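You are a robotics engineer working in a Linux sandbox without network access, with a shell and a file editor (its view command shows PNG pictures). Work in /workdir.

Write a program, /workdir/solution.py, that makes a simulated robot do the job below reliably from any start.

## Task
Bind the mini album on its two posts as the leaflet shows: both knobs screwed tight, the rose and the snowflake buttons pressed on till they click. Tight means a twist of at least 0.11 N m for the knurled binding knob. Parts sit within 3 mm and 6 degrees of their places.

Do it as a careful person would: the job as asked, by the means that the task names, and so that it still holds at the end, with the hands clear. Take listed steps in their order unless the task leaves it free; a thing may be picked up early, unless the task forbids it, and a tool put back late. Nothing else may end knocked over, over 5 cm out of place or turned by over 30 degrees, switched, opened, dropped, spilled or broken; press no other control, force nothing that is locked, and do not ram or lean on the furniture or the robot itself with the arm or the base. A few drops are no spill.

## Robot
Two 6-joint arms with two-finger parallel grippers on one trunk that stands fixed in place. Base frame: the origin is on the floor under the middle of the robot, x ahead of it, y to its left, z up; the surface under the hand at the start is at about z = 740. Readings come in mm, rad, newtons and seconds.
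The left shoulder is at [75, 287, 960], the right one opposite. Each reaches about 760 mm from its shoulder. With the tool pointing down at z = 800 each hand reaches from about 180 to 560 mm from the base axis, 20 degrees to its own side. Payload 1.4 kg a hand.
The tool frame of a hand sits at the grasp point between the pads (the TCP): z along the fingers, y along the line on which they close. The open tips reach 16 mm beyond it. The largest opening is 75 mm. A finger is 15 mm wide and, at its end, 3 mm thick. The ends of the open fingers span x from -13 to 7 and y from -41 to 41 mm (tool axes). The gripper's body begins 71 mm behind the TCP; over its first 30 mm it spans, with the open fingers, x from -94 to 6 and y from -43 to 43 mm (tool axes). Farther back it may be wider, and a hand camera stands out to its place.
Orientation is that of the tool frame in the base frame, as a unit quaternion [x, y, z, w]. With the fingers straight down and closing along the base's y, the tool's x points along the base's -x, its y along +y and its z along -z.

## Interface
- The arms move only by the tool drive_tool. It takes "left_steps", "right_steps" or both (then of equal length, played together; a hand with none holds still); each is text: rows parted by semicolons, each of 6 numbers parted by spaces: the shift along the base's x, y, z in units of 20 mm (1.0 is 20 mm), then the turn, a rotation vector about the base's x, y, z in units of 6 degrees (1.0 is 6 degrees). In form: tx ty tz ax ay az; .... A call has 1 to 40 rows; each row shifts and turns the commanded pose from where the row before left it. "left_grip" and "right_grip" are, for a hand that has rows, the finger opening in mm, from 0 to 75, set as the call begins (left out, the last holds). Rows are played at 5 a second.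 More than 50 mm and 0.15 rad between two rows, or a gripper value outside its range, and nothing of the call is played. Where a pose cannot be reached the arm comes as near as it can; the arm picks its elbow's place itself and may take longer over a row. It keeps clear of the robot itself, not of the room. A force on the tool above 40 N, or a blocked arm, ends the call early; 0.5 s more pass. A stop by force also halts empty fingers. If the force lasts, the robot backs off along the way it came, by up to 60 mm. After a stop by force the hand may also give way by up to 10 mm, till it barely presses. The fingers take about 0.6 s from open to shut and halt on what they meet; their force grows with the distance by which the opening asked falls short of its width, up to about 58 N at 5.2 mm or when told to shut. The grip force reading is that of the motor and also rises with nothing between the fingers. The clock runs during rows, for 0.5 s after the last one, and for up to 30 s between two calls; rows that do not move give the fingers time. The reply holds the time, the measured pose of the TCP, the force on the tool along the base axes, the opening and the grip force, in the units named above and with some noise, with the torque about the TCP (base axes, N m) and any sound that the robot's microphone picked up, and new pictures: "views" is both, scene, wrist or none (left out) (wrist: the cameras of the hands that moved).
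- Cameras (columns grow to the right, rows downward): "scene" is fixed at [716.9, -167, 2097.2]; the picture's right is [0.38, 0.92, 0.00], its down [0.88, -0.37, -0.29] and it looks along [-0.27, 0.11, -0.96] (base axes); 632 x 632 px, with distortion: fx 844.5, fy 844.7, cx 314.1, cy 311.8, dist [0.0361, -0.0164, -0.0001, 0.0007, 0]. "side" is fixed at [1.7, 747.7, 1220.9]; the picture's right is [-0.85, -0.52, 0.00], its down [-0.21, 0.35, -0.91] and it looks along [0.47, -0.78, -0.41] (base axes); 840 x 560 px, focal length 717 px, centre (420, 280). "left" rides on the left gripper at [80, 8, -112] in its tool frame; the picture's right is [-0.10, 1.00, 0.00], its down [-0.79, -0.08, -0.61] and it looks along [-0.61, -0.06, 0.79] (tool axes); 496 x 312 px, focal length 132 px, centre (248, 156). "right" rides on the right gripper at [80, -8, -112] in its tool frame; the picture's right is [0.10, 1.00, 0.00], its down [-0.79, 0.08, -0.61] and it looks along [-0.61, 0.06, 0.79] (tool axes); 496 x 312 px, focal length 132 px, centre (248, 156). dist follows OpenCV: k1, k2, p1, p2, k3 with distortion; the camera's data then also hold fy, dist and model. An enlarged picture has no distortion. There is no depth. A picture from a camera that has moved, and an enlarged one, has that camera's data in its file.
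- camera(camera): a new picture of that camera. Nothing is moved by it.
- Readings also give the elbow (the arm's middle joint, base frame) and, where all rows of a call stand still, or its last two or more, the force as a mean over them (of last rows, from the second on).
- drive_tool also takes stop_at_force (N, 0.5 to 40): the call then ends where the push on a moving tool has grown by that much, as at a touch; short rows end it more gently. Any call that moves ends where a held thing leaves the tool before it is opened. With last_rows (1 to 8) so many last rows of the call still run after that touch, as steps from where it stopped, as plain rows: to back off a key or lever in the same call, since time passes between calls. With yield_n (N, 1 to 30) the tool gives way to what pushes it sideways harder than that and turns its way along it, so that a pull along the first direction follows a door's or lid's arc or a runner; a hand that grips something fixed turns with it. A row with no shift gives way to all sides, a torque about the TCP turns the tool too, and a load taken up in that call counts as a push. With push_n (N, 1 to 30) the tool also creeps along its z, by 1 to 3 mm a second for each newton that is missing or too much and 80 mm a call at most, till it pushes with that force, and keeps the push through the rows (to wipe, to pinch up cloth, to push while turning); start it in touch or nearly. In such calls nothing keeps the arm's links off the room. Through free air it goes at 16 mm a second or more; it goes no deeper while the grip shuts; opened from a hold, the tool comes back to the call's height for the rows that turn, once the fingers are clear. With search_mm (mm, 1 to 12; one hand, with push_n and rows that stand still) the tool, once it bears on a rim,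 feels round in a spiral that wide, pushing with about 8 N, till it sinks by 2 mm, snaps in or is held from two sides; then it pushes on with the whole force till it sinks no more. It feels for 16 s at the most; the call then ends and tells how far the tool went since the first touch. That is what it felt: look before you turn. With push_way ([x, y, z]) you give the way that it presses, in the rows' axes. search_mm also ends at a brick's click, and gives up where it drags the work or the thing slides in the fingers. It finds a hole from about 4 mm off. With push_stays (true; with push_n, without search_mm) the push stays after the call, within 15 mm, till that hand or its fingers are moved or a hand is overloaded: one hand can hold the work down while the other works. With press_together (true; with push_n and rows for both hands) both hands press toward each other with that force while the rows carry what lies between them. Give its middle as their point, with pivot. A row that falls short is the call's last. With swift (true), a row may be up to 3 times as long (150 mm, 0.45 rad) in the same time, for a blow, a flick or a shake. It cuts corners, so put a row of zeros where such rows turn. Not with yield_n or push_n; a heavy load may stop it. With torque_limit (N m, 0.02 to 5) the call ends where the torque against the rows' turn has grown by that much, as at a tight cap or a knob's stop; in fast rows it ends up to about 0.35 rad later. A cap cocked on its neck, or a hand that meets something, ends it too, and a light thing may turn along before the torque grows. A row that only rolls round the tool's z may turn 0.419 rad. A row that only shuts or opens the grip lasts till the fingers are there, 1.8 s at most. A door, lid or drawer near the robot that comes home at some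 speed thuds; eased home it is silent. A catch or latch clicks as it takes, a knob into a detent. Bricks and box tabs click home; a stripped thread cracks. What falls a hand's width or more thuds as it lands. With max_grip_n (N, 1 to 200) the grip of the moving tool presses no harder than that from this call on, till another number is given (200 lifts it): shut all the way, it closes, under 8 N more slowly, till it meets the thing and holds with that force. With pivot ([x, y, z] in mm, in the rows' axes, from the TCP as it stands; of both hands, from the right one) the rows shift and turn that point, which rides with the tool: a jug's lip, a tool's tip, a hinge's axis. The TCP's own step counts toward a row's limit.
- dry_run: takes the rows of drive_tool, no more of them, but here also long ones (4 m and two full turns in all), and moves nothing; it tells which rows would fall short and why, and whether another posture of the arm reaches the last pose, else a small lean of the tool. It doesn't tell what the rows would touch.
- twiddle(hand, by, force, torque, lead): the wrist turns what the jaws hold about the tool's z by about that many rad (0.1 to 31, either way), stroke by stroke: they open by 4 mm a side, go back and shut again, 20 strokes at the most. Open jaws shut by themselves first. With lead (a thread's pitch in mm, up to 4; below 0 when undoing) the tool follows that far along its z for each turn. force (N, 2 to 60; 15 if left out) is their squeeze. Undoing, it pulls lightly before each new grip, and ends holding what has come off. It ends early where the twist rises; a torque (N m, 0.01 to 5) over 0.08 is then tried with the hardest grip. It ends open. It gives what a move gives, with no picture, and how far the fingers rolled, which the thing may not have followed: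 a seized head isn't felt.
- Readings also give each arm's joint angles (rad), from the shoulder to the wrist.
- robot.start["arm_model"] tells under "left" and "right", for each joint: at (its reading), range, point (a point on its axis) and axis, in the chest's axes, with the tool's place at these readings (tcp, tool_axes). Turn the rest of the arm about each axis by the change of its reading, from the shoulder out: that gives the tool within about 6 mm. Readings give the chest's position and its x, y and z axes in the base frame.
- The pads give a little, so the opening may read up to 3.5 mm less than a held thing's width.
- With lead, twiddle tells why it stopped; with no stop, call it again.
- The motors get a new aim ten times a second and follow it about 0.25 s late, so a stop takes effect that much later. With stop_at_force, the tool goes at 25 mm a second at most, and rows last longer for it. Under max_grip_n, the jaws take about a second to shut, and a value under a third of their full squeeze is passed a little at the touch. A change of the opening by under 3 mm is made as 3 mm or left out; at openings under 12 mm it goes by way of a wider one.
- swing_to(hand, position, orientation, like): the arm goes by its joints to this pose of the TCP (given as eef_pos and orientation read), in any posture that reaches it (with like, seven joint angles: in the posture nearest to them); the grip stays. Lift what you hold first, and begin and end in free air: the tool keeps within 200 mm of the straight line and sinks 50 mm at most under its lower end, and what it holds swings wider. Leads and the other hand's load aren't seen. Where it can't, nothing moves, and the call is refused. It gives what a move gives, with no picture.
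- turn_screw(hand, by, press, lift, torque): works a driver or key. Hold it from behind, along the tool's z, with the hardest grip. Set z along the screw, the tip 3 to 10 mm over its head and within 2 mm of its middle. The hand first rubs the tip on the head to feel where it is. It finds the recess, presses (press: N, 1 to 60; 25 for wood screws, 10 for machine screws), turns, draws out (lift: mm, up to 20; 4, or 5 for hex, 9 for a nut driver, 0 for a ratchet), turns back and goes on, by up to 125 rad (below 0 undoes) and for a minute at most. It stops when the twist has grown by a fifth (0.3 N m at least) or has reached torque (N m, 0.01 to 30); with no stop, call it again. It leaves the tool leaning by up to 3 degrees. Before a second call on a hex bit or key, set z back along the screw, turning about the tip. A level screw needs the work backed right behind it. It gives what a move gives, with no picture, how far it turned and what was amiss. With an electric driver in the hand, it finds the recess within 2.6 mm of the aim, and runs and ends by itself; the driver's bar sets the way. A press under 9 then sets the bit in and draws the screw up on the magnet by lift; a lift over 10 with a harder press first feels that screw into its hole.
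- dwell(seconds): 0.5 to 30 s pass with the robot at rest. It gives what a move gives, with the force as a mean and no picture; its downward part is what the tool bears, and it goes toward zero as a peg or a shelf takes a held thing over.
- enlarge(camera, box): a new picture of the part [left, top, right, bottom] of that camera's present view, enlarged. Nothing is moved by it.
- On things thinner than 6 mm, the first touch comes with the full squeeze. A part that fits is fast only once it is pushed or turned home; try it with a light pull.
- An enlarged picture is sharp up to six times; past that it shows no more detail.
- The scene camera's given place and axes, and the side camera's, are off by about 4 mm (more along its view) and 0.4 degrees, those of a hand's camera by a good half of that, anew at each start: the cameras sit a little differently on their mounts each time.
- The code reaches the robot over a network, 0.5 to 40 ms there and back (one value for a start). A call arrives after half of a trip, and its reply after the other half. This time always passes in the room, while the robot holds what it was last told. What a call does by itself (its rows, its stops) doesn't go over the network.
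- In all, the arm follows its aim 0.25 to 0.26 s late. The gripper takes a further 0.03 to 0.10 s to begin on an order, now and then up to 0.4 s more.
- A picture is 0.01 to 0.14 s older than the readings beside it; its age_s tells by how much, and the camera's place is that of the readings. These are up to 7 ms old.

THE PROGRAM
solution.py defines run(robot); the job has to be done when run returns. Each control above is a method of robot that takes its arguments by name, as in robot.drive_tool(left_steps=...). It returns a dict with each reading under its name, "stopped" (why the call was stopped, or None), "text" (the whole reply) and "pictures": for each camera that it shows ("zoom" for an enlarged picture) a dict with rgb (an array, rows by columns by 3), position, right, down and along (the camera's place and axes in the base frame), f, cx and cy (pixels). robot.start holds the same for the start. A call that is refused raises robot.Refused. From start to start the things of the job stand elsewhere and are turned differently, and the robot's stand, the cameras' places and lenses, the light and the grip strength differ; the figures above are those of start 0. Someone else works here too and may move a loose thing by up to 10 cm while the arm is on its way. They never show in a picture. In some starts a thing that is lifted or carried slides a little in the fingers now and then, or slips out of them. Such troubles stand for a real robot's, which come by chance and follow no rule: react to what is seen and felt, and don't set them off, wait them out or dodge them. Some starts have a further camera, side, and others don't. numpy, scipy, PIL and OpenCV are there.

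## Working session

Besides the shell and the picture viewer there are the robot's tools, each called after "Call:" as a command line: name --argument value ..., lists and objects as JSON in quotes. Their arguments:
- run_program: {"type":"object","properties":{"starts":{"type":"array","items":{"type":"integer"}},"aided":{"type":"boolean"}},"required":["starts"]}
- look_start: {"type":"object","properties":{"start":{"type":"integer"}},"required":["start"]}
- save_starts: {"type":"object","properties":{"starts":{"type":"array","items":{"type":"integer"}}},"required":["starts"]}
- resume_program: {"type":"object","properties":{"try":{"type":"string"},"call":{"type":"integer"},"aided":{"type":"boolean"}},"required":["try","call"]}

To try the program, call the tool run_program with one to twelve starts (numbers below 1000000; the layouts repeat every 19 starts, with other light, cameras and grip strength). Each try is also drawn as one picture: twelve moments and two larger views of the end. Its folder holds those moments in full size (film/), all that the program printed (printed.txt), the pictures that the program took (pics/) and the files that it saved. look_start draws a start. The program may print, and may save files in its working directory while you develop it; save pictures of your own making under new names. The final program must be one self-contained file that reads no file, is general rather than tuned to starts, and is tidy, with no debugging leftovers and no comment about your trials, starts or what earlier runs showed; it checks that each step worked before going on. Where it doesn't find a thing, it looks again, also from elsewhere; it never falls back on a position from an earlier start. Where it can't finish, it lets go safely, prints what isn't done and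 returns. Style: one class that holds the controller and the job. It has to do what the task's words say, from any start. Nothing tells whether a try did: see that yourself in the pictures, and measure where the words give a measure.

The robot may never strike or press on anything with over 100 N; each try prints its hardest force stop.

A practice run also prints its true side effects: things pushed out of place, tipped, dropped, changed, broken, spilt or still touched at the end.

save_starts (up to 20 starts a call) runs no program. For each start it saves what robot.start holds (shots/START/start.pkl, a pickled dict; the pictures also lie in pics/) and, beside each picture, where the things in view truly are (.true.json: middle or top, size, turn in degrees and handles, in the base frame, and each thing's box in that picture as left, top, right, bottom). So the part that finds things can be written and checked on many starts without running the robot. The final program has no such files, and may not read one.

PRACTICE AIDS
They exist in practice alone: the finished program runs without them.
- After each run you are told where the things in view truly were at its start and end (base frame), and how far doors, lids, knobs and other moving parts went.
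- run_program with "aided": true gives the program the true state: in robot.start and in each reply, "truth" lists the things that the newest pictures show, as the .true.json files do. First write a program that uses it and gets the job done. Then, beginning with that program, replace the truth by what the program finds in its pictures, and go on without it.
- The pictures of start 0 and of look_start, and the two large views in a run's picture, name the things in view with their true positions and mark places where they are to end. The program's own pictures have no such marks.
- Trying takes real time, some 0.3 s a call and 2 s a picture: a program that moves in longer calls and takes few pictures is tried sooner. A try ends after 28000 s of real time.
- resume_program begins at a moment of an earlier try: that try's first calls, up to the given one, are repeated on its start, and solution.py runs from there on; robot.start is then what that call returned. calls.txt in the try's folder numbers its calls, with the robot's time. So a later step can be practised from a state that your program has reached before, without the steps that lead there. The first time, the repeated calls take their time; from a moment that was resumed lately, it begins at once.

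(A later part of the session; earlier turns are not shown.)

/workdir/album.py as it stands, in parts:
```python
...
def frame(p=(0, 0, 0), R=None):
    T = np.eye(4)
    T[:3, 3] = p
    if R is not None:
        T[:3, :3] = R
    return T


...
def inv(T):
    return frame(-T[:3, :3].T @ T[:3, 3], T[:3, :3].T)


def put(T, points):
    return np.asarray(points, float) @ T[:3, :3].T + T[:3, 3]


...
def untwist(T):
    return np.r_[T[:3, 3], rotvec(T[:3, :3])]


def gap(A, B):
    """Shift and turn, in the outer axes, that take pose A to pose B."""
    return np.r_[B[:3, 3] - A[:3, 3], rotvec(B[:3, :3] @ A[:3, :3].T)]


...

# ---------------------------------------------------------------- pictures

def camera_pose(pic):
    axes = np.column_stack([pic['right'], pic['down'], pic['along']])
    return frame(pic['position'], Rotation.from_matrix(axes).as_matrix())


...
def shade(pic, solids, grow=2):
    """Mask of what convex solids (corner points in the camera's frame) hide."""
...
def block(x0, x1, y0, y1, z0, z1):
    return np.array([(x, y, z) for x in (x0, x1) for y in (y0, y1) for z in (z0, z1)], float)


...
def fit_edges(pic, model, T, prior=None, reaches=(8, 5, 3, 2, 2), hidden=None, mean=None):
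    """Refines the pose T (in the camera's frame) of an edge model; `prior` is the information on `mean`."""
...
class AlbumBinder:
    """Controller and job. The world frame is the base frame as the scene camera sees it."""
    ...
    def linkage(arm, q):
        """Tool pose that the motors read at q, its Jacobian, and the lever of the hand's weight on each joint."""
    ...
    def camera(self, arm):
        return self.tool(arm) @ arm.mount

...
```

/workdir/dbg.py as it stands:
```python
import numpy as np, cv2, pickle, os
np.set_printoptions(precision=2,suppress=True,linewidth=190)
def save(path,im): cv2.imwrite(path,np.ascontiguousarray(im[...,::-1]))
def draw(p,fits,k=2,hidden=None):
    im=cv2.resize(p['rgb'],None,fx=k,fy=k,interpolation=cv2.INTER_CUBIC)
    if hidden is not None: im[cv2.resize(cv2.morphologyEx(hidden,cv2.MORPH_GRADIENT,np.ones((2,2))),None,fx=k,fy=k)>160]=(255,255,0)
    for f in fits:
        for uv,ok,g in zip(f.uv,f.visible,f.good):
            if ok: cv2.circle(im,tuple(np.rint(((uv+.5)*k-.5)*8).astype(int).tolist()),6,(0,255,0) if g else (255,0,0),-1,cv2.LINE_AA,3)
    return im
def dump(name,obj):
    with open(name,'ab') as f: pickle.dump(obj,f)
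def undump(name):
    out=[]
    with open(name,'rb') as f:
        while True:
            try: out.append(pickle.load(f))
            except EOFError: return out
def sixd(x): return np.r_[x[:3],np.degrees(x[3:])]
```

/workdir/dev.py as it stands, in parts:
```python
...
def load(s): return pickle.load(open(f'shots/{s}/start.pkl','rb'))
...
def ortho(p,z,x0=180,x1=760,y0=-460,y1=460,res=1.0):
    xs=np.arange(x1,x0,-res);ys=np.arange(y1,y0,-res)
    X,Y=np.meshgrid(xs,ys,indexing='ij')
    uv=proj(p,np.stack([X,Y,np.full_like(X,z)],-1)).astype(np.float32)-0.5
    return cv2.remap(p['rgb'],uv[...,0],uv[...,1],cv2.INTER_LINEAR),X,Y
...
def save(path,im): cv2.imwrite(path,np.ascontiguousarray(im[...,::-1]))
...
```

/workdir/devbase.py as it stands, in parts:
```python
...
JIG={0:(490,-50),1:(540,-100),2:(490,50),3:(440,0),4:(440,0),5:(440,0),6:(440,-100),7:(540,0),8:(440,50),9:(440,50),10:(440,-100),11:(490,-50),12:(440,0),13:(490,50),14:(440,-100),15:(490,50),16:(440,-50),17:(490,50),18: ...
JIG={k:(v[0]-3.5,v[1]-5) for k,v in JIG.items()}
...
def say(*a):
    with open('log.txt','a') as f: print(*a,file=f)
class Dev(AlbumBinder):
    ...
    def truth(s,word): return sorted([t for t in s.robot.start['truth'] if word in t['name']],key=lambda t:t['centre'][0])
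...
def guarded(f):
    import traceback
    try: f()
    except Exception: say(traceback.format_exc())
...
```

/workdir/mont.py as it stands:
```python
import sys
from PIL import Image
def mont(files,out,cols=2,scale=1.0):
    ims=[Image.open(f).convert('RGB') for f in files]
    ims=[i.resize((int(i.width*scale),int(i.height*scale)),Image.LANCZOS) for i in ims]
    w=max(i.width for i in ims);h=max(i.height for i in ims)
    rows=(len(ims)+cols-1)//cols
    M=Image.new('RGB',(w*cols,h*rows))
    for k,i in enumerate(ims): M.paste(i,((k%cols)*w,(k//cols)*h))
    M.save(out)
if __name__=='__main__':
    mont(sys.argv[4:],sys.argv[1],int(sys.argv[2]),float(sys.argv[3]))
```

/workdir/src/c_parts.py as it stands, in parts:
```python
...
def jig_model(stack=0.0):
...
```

View /workdir/tmp/m.jpg

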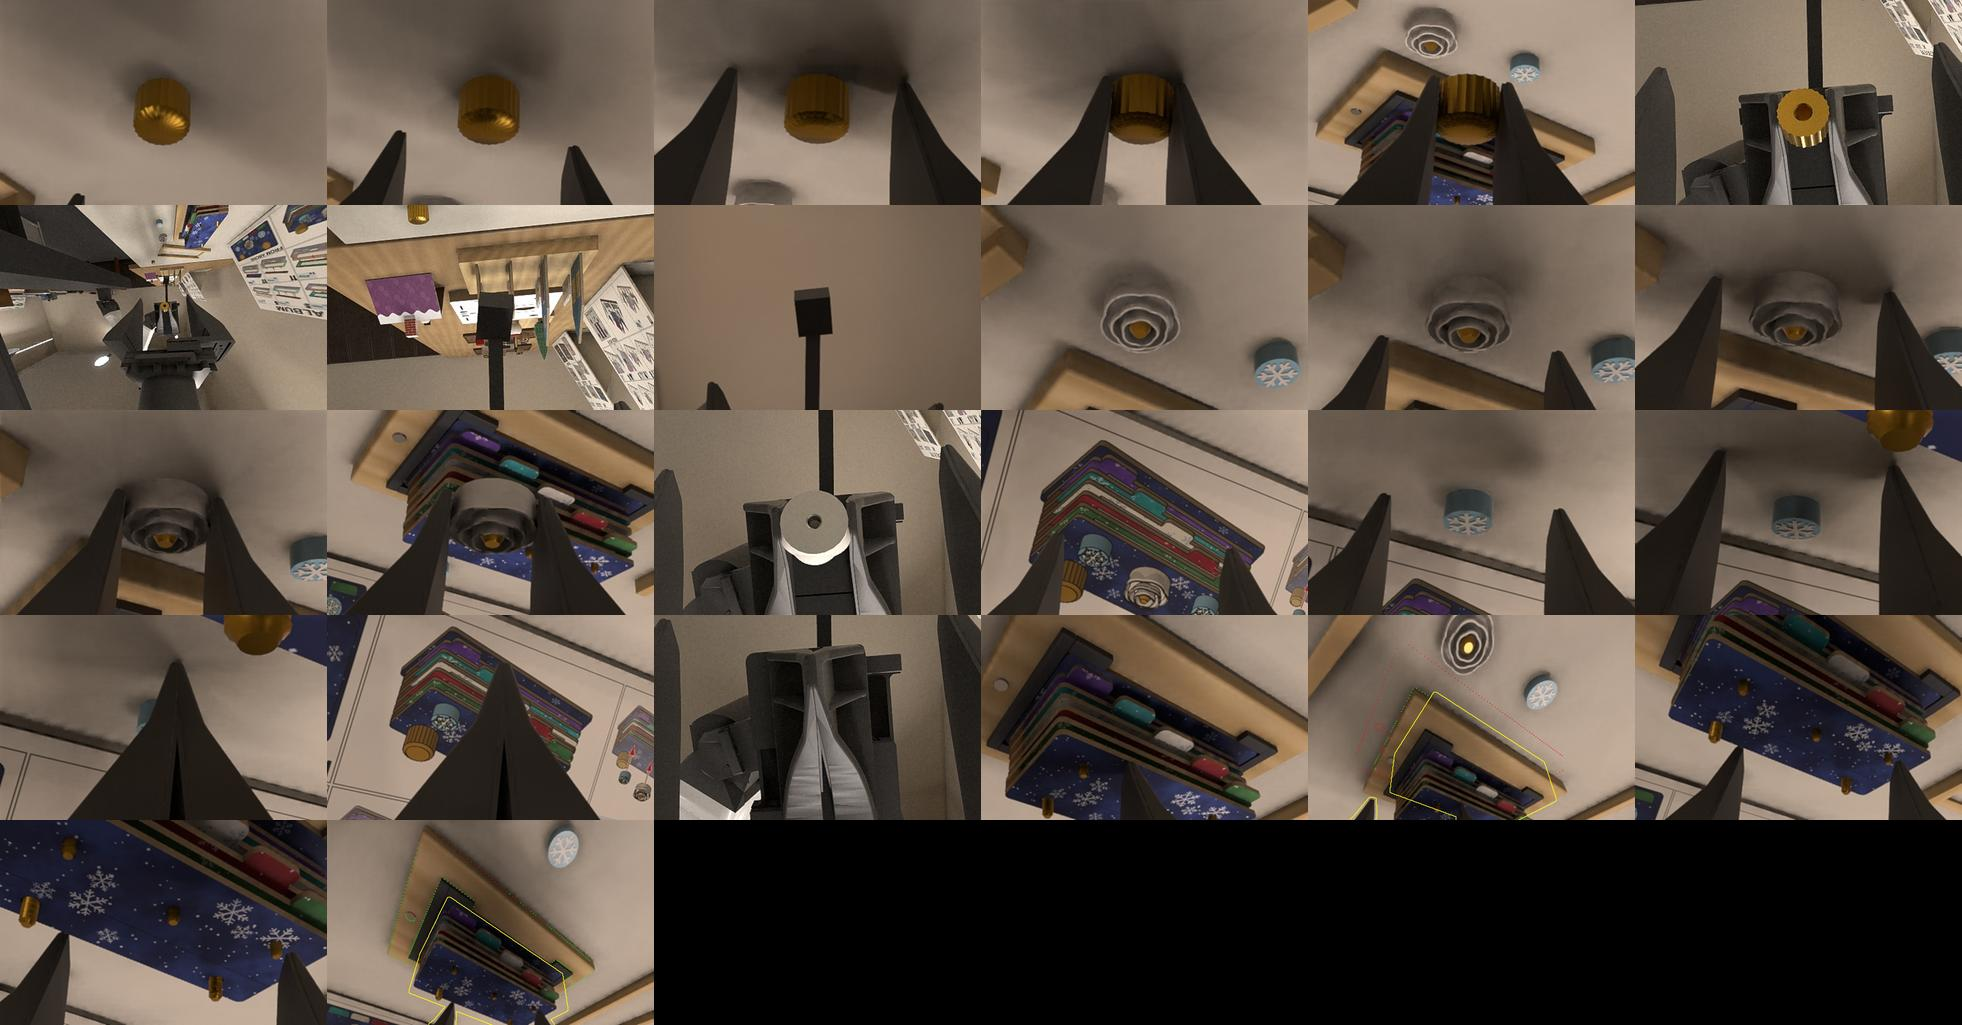

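```bash
cd /workdir; cat > tmp/small.py <<'E'
import sys; sys.path.insert(0,'/workdir')
from dev import *
from devbase import JIG
for s in range(19):
    T=truth(s); names={}
    for t in T: names.setdefault(t['name'],[]).append(t)
    if s==0: print({k:len(v) for k,v in names.items()}); print(T[0])
    print(s,JIG[s],*[n.split()[-1][0]+str([tuple(int(c) for c in t['centre'][:2]) for t in names.get(n,[])]).replace(' ','') for n in ('knurled binding knob','snowflake button','paper rose')])
E
python tmp/small.py; cat runs/017_start0/printed.txt | head -50; python - <<'E'
import pickle
s=pickle.load(open('/workdir/shots/0/start.pkl','rb'))
print(s['arm_model']['right'])
E
```

```text
{'purple album page': 1, 'spacer strip': 5, 'teal album page': 1, 'white album page': 1, 'red album page': 1, 'green album page': 1, 'album front cover': 1, 'knurled binding knob': 2, 'paper rose': 1, 'snowflake button': 2}
{'name': 'purple album page', 'centre': [407.0, 263.0, 755.0], 'size': [110.0, 57.0, 6.0], 'yaw': -84.0, 'tilt': 0, 'foot_top_z': [752.0, 758.0], 'box': [292, 127, 332, 143]}
0 (486.5, -55) k[(327,-149),(343,-311)] b[(616,-42),(399,-69)] r[(405,-123)]
1 (536.5, -105) k[(645,-123),(374,-291)] b[(455,-363),(417,-240)] r[(354,64)]
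2 (486.5, 45) k[(337,78),(371,-261)] b[(452,-245),(631,-195)] r[(316,-210)]
3 (436.5, -5) k[(549,-297),(263,-90)] b[(550,-91),(310,-81)] r[(317,59)]
4 (436.5, -5) k[(539,54),(343,8)] b[(421,-243),(485,-283)] r[(270,58)]
5 (436.5, -5) k[(549,60),(490,-112)] b[(574,-93),(299,-113)] r[(256,21)]
6 (436.5, -105) k[(572,-362),(517,-174)] b[(244,-221),(513,-376)] r[(267,-302)]
7 (536.5, -5) k[(458,-75),(342,-112)] b[(400,50),(394,-240)] r[(348,13)]
8 (436.5, 45) k[(566,-229),(674,-172)] b[(328,-233),(244,-224)] r[(326,4)]
9 (436.5, 45) k[(257,-202),(232,-110)] b[(532,-232),(335,-236)] r[(281,-28)]
10 (436.5, -105) k[(401,-413),(554,-295)] b[(536,-237),(331,-117)] r[(274,-86)]
11 (486.5, -55) k[(403,-327),(319,-272)] b[(606,-356),(367,-52)] r[(315,-352)]
12 (436.5, -5) k[(303,-312),(532,-309)] b[(232,-255),(370,-96)] r[(260,-158)]
13 (486.5, 45) k[(379,4),(458,-241)] b[(311,-195),(352,-133)] r[(578,1)]
14 (436.5, -105) k[(563,-137),(516,-157)] b[(539,-369),(336,-192)] r[(329,-390)]
15 (486.5, 45) k[(302,-146),(364,-121)] b[(345,-221),(282,-90)] r[(376,33)]
16 (436.5, -55) k[(293,-80),(543,-75)] b[(500,-328),(280,-216)] r[(301,-17)]
17 (486.5, 45) k[(473,-252),(295,-154)] b[(576,-5),(389,82)] r[(317,98)]
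18 (436.5, -5) k[(671,-237),(486,-254)] b[(522,5),(263,-86)] r[(395,-294)]
{'at': [0.29025, 0.24609, 0.0, 1.61024, 1.29119, 1.56312, 0.28746], 'range': [[-2.58309, 3.01942], [-1.53589, 2.05949], [0.0, 0.0], [0.03491, 3.05433], [-1.53589, 1.53589], [0.03491, 3.10669], [-2.05949, 2.05949]], 'point': [[60.0, -300.0, -40.9], [79.2, -294.3, 0.0], [79.2, -294.3, 0.0], [140.8, -275.9, 256.0], [382.2, -203.8, 244.6], [419.7, -192.6, 170.4], [381.5, -203.7, 135.3]], 'axis': [[0.0, 0.0, 1.0], [-0.2861, 0.9582, 0.0], [0.0, 0.0, 0.0], [-0.2861, 0.9582, 0.0], [-0.2861, 0.9582, 0.0], [-0.9582, -0.2861, 0.006], [-0.0079, 0.0056, -1.0]], 'slides': [False, False, False, False, False, False, False], 'tcp': [336.5, -203.1, 4.7], 'tool_axes': [[-1.0, -0.0027, 0.0079], [-0.0026, 1.0, 0.0056], [-0.0079, 0.0056, -1.0]]}
```

```bash
cd /workdir; cat > tmp/orth.py <<'E'
import sys; sys.path.insert(0,'/workdir')
from dev import *
ims=[]
for s in range(19):
    p=load(s)['pictures']['scene']; p={k:(np.array(v) if isinstance(v,list) else v) for k,v in p.items()}
    im,X,Y=ortho(p,745,x0=200,x1=800,y0=-460,y1=460,res=2.0)
    cv2.putText(im,str(s),(5,20),0,.7,(255,0,0),2); ims.append(im)
ims.append(ims[0]*0)
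save('tmp/m.jpg',np.vstack([np.hstack(ims[i:i+4]) for i in range(0,20,4)]))
E
python tmp/orth.py
```

```text
(no output)
```

View /workdir/tmp/m.jpg

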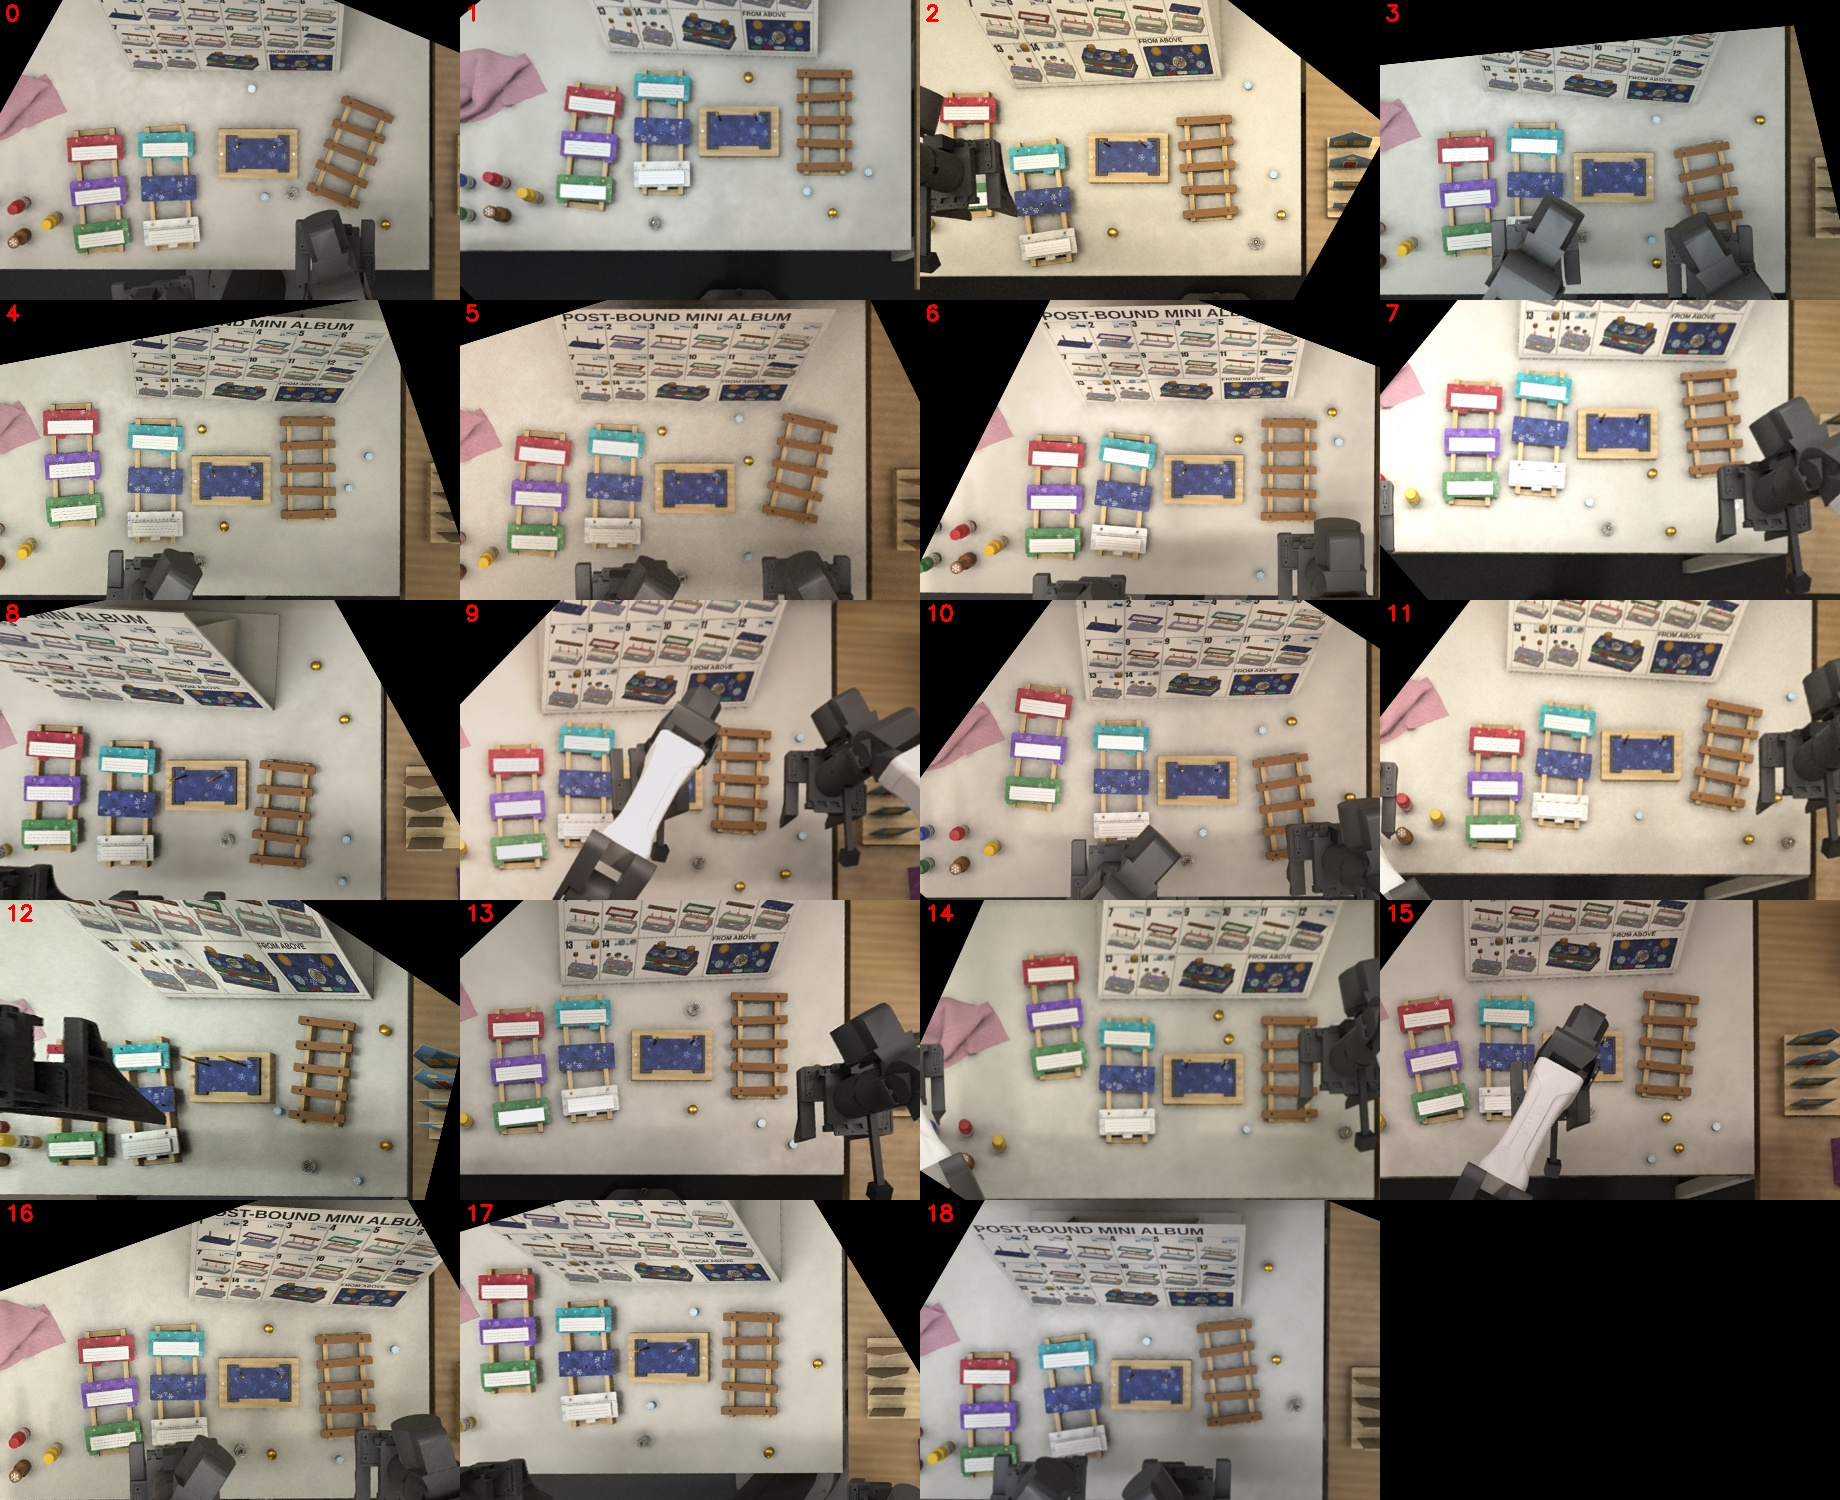

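```bash
cd /workdir; cat > tmp/r1.py <<'E'
import sys; sys.path.insert(0,'/workdir')
from devbase import *
L=undump('runs/017_start0/log.pkl'); D={}
for e in L: D.setdefault(e['tag'],e)
ims=[]
for tag,c in (('knob0',(250,160)),('knobheld',(250,160)),('rose20',(250,160)),('rose0',(250,160)),('roseheld',(250,160)),('button50',(250,160)),('button20',(250,170)),('rose50',(440,240))):
    im=D[tag]['pic']['rgb']; x,y=c; x=min(x,496-90); y=min(y,312-80)
    im=im[y-80:y+80,x-90:x+90].astype(np.float32); im=np.clip(im*1.5,0,255).astype(np.uint8)
    ims.append(cv2.resize(im,None,fx=2.7,fy=2.7,interpolation=cv2.INTER_CUBIC))
save('tmp/m.jpg',np.vstack([np.hstack(ims[:4]),np.hstack(ims[4:])]))
E
python tmp/r1.py
```

```text
(no output)
```

View /workdir/tmp/m.jpg

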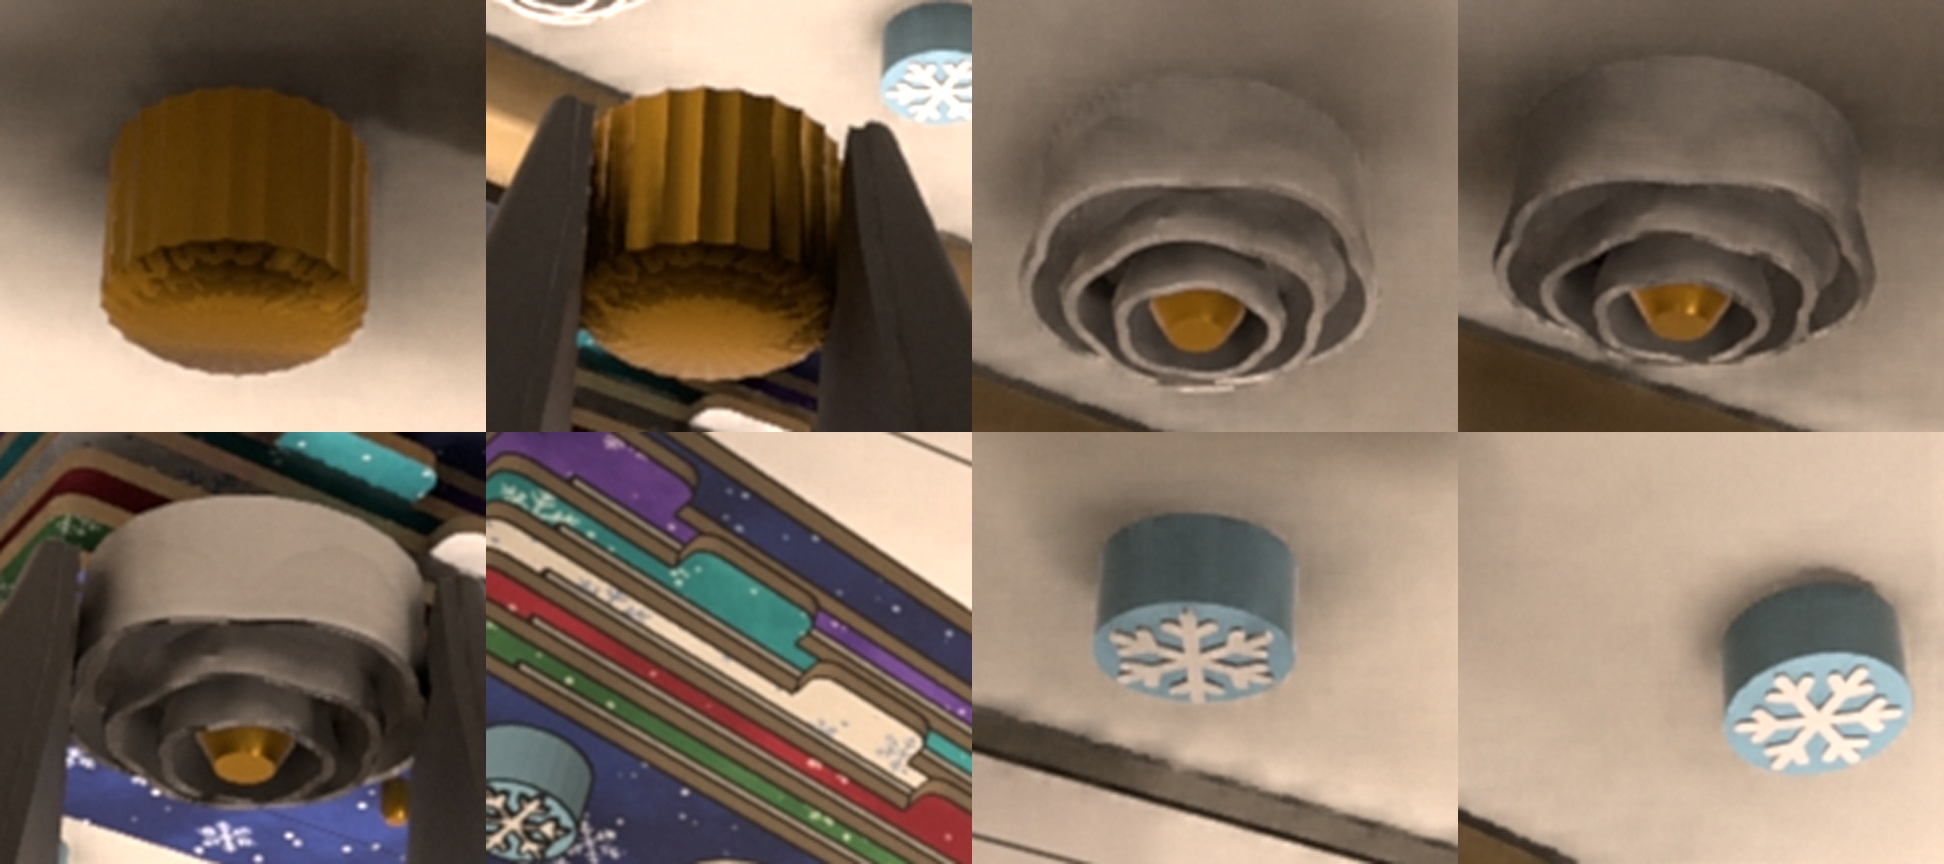

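```bash
cd /workdir; tail -24 runs/017_start0/calls.txt | cut -c1-250; cat > tmp/r2.py <<'E'
import sys; sys.path.insert(0,'/workdir')
from devbase import *
L=undump('runs/017_start0/log.pkl')
for e in L[-11:]:
    a=e['arm']; cam=camera_pose(e['pic']); 
    print(e['n'],e['tag'],'q',a.q,'w',e['width'],'cam-read',sixd(gap(AlbumBinder.linkage(a,a.q)[0]@a.mount,cam)),'cmd',sixd(gap(AlbumBinder.linkage(a,a.q)[0],a.command)),e['pic'].get('age_s'))
E
python tmp/r2.py
```

```text
423 709.7 s enlarge
424 712.3 s drive_tool
425 712.4 s enlarge
426 716.0 s drive_tool
427 716.0 s enlarge
428 718.5 s drive_tool
429 718.6 s enlarge
430 724.4 s drive_tool
431 727.8 s drive_tool
432 727.9 s enlarge
433 731.4 s drive_tool
434 734.8 s drive_tool
435 738.9 s drive_tool
436 740.7 s drive_tool
437 741.8 s drive_tool
438 743.0 s drive_tool
439 745.5 s drive_tool
440 747.7 s drive_tool
441 747.7 s enlarge
442 747.8 s enlarge
443 750.0 s drive_tool
444 750.0 s enlarge
445 750.1 s enlarge
446 750.2 s enlarge
107 button50 q [ 0.42  1.35  0.43  0.97  1.55 -0.02] w 45.0 cam-read [-2.54 -3.13  3.37  0.01 -0.06  0.06] cmd [ 3.2  -0.65  5.58  0.64 -0.79  0.35] 0.027
108 button20 q [ 0.42  1.35  0.53  0.83  1.56 -0.01] w 45.0 cam-read [-3.06 -3.25  3.19 -0.04  0.01  0.02] cmd [ 1.91 -0.92 -3.86 -0.04 -0.09  0.39] 0.046
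109 button0 q [ 0.43  1.41  0.45  0.88  1.56 -0.01] w 45.0 cam-read [-2.94 -3.33  3.29 -0.06  0.    0.08] cmd [-2.54  0.32 -8.81 -0.26  0.68  0.4 ] 0.019
110 buttonshut q [ 0.43  1.42  0.43  0.88  1.56 -0.01] w 0.0 cam-read [-2.87 -3.41  3.36 -0.03  0.01  0.11] cmd [-3.45 -1.28 -8.55 -0.37  0.91  0.4 ] 0.02
111 buttonheld q [ 0.43  1.29  0.37  1.09  1.56 -0.02] w 0.0 cam-read [-3.38 -3.4   2.76 -0.11  0.22  0.06] cmd [ 3.1  -0.7   2.7   0.25 -0.53  0.2 ] 0.024
112 buttonunder q [ 0.38  0.39  1.84  0.41  0.57 -1.01] w 75.0 cam-read [ 1.28  1.52  0.2  -0.04 -0.09  0.06] cmd [ 0.19 -4.94  0.93 -0.53  0.32 -0.25] 0.016
113 cover q [ 0.42  0.76  1.42  0.59  1.56 -0.01] w 59.8 cam-read [-3.21 -3.92  3.36 -0.08  0.15  0.05] cmd [ 6.83  4.68 14.13  0.71 -1.35  1.03] 0.044
114 jig q [ 0.42  0.76  1.42  0.59  1.56 -0.01] w 59.8 cam-read [-3.51 -4.02  3.36 -0.13  0.25  0.05] cmd [ 6.83  4.68 14.13  0.71 -1.35  1.03] 0.034
115 cover q [ 0.52  0.74  1.46  0.57  1.55 -0.02] w 59.8 cam-read [-2.63 -3.61  3.43  0.01  0.03  0.02] cmd [ 1.19  3.4   4.04  0.55 -0.85  0.81] 0.017
116 stud q [ 0.52  0.74  1.46  0.57  1.55 -0.02] w 59.8 cam-read [-2.63 -3.61  3.43  0.01  0.03  0.02] cmd [ 1.19  3.4   4.04  0.55 -0.85  0.81] 0.03
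117 jig q [ 0.52  0.74  1.46  0.57  1.55 -0.02] w 59.8 cam-read [-2.63 -3.61  3.43  0.01  0.03  0.02] cmd [ 1.19  3.4   4.04  0.55 -0.85  0.81] 0.044
```

```bash
cd /workdir; python mont.py tmp/m.jpg 2 0.9 runs/017_start0/d113*.jpg runs/017_start0/d114*.jpg runs/017_start0/d115*.jpg runs/017_start0/d117*.jpg; ls runs/017_start0/film runs/017_start0/pics | head -60
```

```text
runs/017_start0/film:
00_0s.png
01_42s.png
02_70s.png
03_106s.png
04_133s.png
05_189s.png
06_239s.png
07_331s.png
08_413s.png
09_570s.png
10_673s.png
11_750s.png

runs/017_start0/pics:
422_zoom.json
422_zoom.png
425_zoom.json
425_zoom.png
427_zoom.json
427_zoom.png
429_zoom.json
429_zoom.png
431_zoom.json
431_zoom.png
435_zoom.json
435_zoom.png
436_left.json
436_left.png
437_zoom.json
437_zoom.png
438_zoom.json
438_zoom.png
447_zoom.json
447_zoom.png
449_zoom.json
449_zoom.png
451_zoom.json
451_zoom.png
453_zoom.json
453_zoom.png
455_zoom.json
455_zoom.png
459_zoom.json
459_zoom.png
468_zoom.json
468_zoom.png
474_zoom.json
474_zoom.png
476_zoom.json
476_zoom.png
478_zoom.json
478_zoom.png
480_zoom.json
480_zoom.png
483_zoom.json
483_zoom.png
493_zoom.json
493_zoom.png
494_zoom.json
```

View /workdir/tmp/m.jpg

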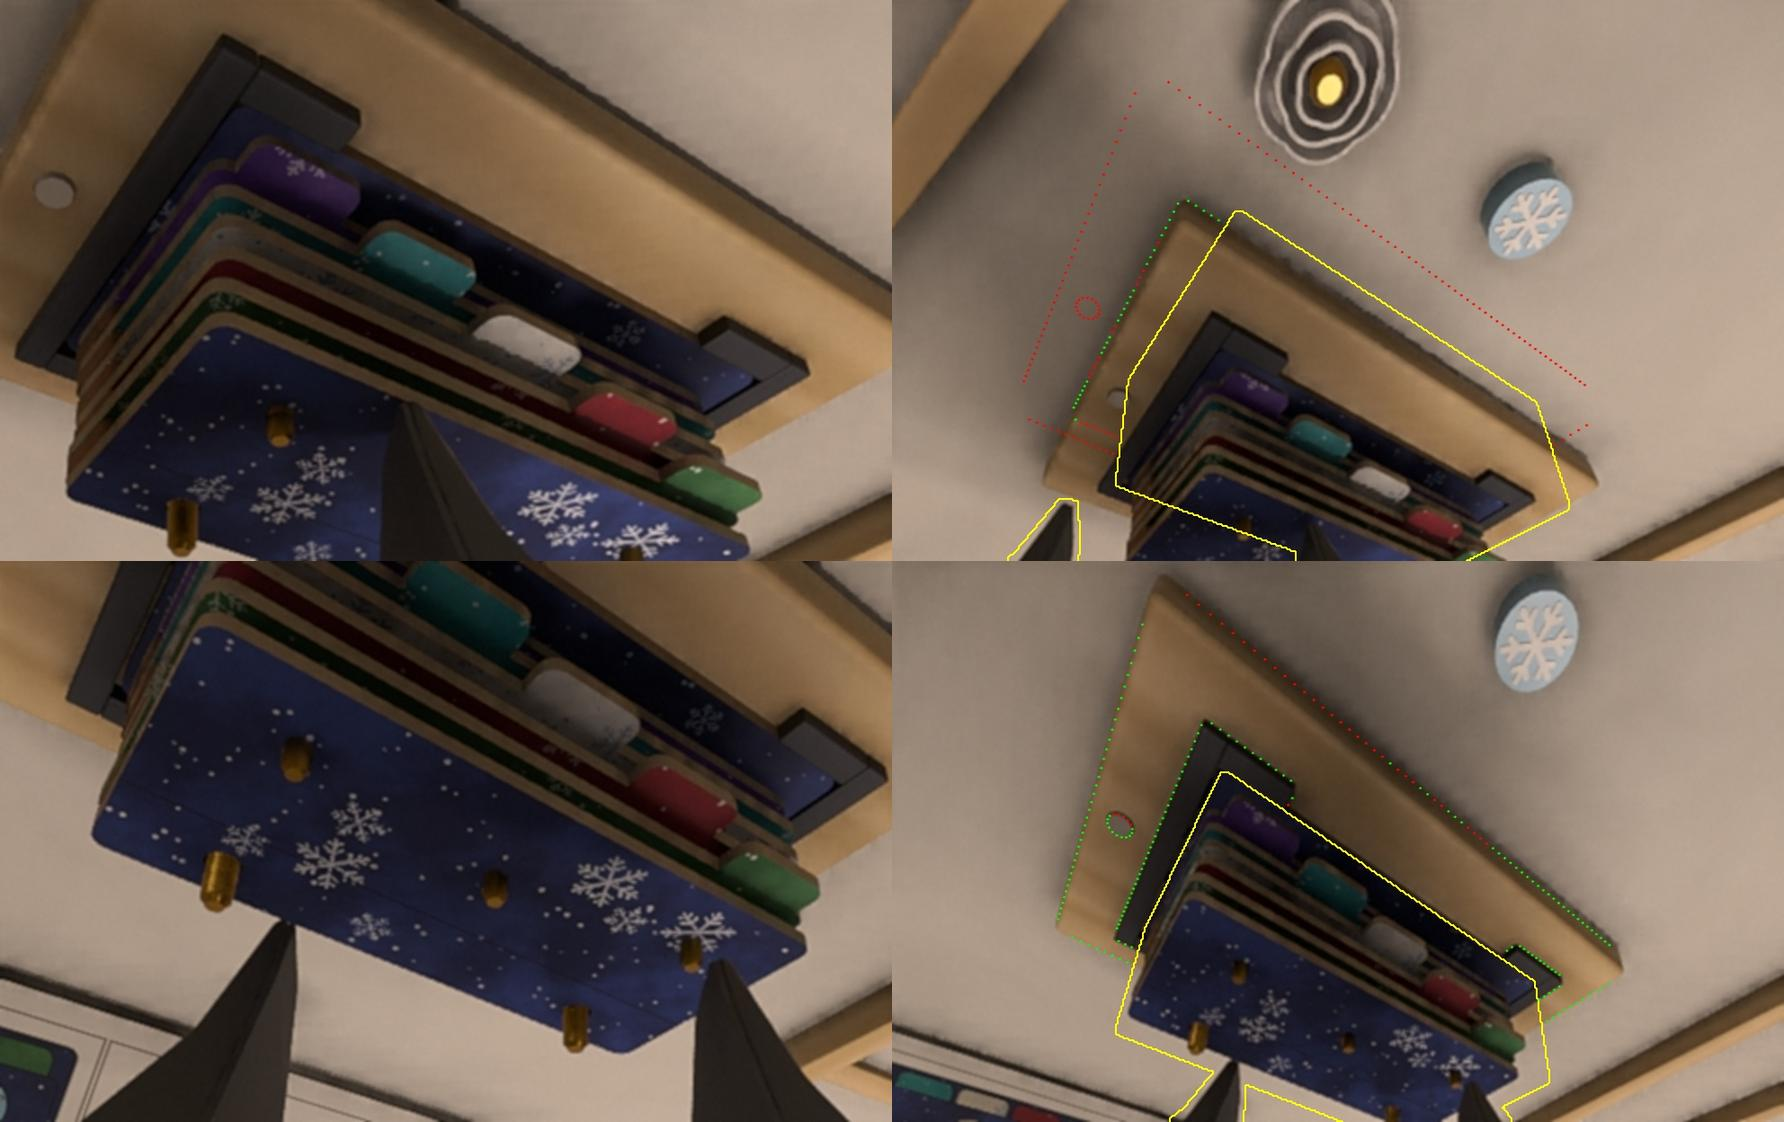

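```bash
cd /workdir; cat > tmp/r3.py <<'E'
import sys; sys.path.insert(0,'/workdir')
from devbase import *
L=undump('runs/017_start0/log.pkl')
e=[e for e in L if e['n']==114][0]; pic,T,a=e['pic'],e['T'],e['arm']
model=jig_model(e['stack'])
best=None
for x in (0,10,20,30,40):
  for y in (0,10,20,30):
    for z in (-20,-10,0,10):
      S=T@frame((x,y,z)); hid=shade(pic,[put(S,block(-29,29,-55,55,2.5,40))])
      f=fit_edges(pic,model,S,hidden=hid,reaches=(12,8,5,3,2,2))
      if best is None or f.score>best.score: best=f
print(best.share,best.score,sixd(untwist(inv(T)@best.T)))
tool=e['jig']@inv(best.T)@inv(a.mount); print('tool err',sixd(gap(e['tool'],tool)), e['tool'][:3,3], e['jig'][:3,3])
print('target',sixd(gap(e['tool'],e['jig']@frame((20.5,-36,65)))))
for e in L[-6:]: print(e['n'],sixd(gap(AlbumBinder.linkage(e['arm'],e['arm'].q)[0],e['tool'])), e['arm'].play)
save('tmp/m.jpg',draw(pic,[best]))
E
python tmp/r3.py; sed -n 1,3p runs/017_start0/pics/493_zoom.json | cut -c1-600; ls runs/017_start0/pics | tail -12
```

```text
0.7391304347826086 58.23262620508516 [23.6  11.68 19.26  1.44 -3.64 -0.01]
tool err [-20.16 -10.32 -17.19  -1.44   3.64   0.01] [496.8  -96.78 824.33] [486.5 -55.  752. ]
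target [  10.2     5.78   -7.33   33.56 -152.22   -7.47]
112 [-9.88  2.65  4.87 -0.11  0.83  4.74] [ 1.  1. -1. -1. -1.  1.]
113 [-2.52  3.    3.89  1.08 -3.27 -0.42] [ 0.05 -1.    1.   -1.   -1.   -0.53]
114 [-2.55  2.97  3.93  1.09 -3.28 -0.43] [ 0.05 -1.    1.   -1.   -1.   -0.53]
115 [-2.38  3.07  3.71  1.35 -3.16 -0.57] [ 1. -1.  1. -1. -1. -1.]
116 [-2.38  3.07  3.71  1.35 -3.16 -0.57] [ 1. -1.  1. -1. -1. -1.]
117 [-2.38  3.07  3.71  1.35 -3.16 -0.57] [ 1. -1.  1. -1. -1. -1.]
{"position": [398.6, -158.0, 897.0], "right": [-0.5074, 0.8612, -0.0277], "down": [0.4356, 0.2841, 0.8542], "along": [0.7435, 0.4214, -0.5193], "f": 572.7, "cx": 105.0, "cy": 286.0, "age_s": 0.044}
483_zoom.json
483_zoom.png
493_zoom.json
493_zoom.png
494_zoom.json
494_zoom.png
496_zoom.json
496_zoom.png
497_zoom.json
497_zoom.png
498_zoom.json
498_zoom.png
```

```bash
cd /workdir; cat > solution.py <<'E'
import sys; sys.path.insert(0,'/workdir')
from devbase import *
def job(robot):
    say(robot.start['text'])
    save('a_wrist0.jpg',robot.camera(camera='right')['pictures']['right']['rgb'])
    save('a_side.jpg',robot.enlarge(camera='side',box=[200,100,600,400])['pictures']['zoom']['rgb'])
    save('a_scene.jpg',robot.enlarge(camera='scene',box=[200,280,420,500])['pictures']['zoom']['rgb'])
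    for i in range(2):
        say(robot.dwell(seconds=1)['text'])
        save(f'a_wrist{i+1}.jpg',robot.camera(camera='right')['pictures']['right']['rgb'])
def run(robot): guarded(lambda: job(robot))
E
```

```text
(no output)
```

Call:
resume_program --try "017_start0" --call 440

```text
start 0: the program ran to its end; ended at 751 s after 7 calls; force stops 0; side effects: none; picture: runs/018_start0/film.png
truly, at the start (base frame, mm): purple album page middle [407.0, 263.0, 755.0], turned -84.0 degrees; spacer strip middle [403.0, -206.0, 754.0], turned -110.0 degrees; teal album page middle [500.0, 128.0, 755.0], turned -89.0 degrees; spacer strip middle [446.0, -223.0, 754.0], turned -113.0 degrees; white album page middle [328.0, 116.0, 755.0], turned -85.0 degrees; spacer strip middle [489.0, -240.0, 754.0], turned -111.0 degrees; red album page middle [493.0, 270.0, 755.0], turned -87.0 degrees; spacer strip middle [532.0, -256.0, 754.0], turned -109.0 degrees; green album page middle [322.0, 256.0, 755.0], turned -83.0 degrees; spacer strip middle [574.0, -273.0, 754.0], turned -112.0 degrees; album front cover middle [417.0, 122.0, 756.0], turned -88.0 degrees; knurled binding knob middle [327.0, -149.0, 747.0], turned -83.0 degrees; knurled binding knob middle [343.0, -311.0, 747.0], turned -51.0 degrees; paper rose middle [405.0, -123.0, 747.0], turned -93.0 degrees; snowflake button middle [616.0, -42.0, 744.0], turned -57.0 degrees; snowflake button middle [399.0, -69.0, 744.0], turned -17.0 degrees
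truly, at the end (base frame, mm): purple album page middle [486.0, -55.0, 758.0], turned -90.0 degrees; spacer strip middle [506.0, -55.0, 784.0], turned -90.0 degrees; teal album page middle [486.0, -55.0, 764.0], turned -90.0 degrees; spacer strip middle [506.0, -54.0, 778.0], turned -90.0 degrees; white album page middle [485.0, -54.0, 771.0], turned -90.0 degrees; spacer strip middle [506.0, -54.0, 772.0], turned -90.0 degrees; red album page middle [485.0, -54.0, 777.0], turned -90.0 degrees; spacer strip middle [506.0, -55.0, 765.0], turned -90.0 degrees; green album page middle [486.0, -55.0, 783.0], turned -90.0 degrees; spacer strip middle [506.0, -55.0, 759.0], turned -90.0 degrees; album front cover middle [489.0, -55.0, 790.0], turned -90.0 degrees; knurled binding knob middle [326.0, -151.0, 747.0], turned -82.0 degrees; knurled binding knob middle [343.0, -311.0, 747.0], turned -51.0 degrees; paper rose middle [403.0, -123.0, 747.0], turned -94.0 degrees; snowflake button middle [616.0, -42.0, 744.0], turned -57.0 degrees; snowflake button middle [399.0, -69.0, 744.0], turned -17.0 degrees
```

```bash
cd /workdir; cat runs/018_start0/log.txt; python mont.py tmp/m.jpg 3 1 runs/018_start0/a_*.jpg
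```

```text
t: 747.7
left_eef_pos: [305.8, 287.9, 908.9]
left_orientation: [0.738, 0.659, -0.127, 0.071]
left_force: [1.0, -0.8, -0.3]
left_moment: [0.01, -0.03, 0.0]
left_width: 75.0
left_grasp_force: 0.0
left_joint angles: [0.033, 0.005, 0.0, 2.086, 1.14, 1.292, -1.662]
left_elbow: [81.2, 299.0, 1224.1]
right_eef_pos: [499.2, -99.8, 820.3]
right_orientation: [-0.214, 0.959, 0.044, 0.178]
right_force: [-2.3, -0.3, -0.8]
right_moment: [-0.01, -0.09, 0.01]
right_width: 59.8
right_grasp_force: 0.2
right_joint angles: [0.424, 0.761, 0.0, 1.419, 0.593, 1.555, -0.014]
right_elbow: [244.1, -217.0, 1151.1]
right joints allow a turn about the tool's z of: [2.094, -2.094]
chest position: [-0.0, 0.0, 960.1]
chest axes: [[1.0, 0.0, 0.0], [0.0, 1.0, 0.0], [0.0, 0.0, 1.0]]
t: 749.5
left_eef_pos: [305.7, 288.0, 908.9]
left_orientation: [0.738, 0.659, -0.127, 0.071]
left_force: [2.0, -0.6, 1.0]
left_mean force: [1.08, -0.21, -0.05]
left_moment: [-0.05, -0.01, 0.01]
left_width: 75.0
left_grasp_force: 0.1
left_joint angles: [0.033, 0.005, 0.0, 2.086, 1.14, 1.292, -1.662]
left_elbow: [81.2, 299.0, 1224.1]
right_eef_pos: [501.7, -98.8, 822.9]
right_orientation: [-0.214, 0.959, 0.045, 0.181]
right_force: [-0.5, -1.1, -1.7]
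right_mean force: [-1.14, -0.64, -1.27]
right_moment: [-0.02, -0.02, 0.01]
right_width: 59.8
right_grasp_force: 0.0
right_joint angles: [0.424, 0.761, 0.0, 1.41, 0.595, 1.555, -0.014]
right_elbow: [244.1, -217.0, 1151.1]
chest position: [-0.0, 0.0, 960.1]
chest axes: [[1.0, 0.0, 0.0], [0.0, 1.0, 0.0], [0.0, 0.0, 1.0]]
t: 751.1
left_eef_pos: [305.7, 288.0, 908.9]
left_orientation: [0.738, 0.659, -0.127, 0.071]
left_force: [1.1, 0.4, -0.1]
left_mean force: [1.09, -0.28, -0.09]
left_moment: [-0.05, -0.01, 0.02]
left_width: 75.0
left_grasp_force: 0.1
left_joint angles: [0.033, 0.005, 0.0, 2.086, 1.14, 1.292, -1.662]
left_elbow: [81.2, 299.0, 1224.1]
right_eef_pos: [501.8, -98.6, 823.2]
right_orientation: [-0.215, 0.958, 0.045, 0.182]
right_force: [-1.3, -0.2, -0.2]
right_mean force: [-1.05, -0.92, -1.44]
right_moment: [0.0, -0.05, 0.0]
right_width: 59.8
right_grasp_force: 0.0
right_joint angles: [0.424, 0.761, 0.0, 1.41, 0.595, 1.555, -0.014]
right_elbow: [244.1, -217.0, 1151.1]
chest position: [-0.0, 0.0, 960.1]
chest axes: [[1.0, 0.0, 0.0], [0.0, 1.0, 0.0], [0.0, 0.0, 1.0]]
```

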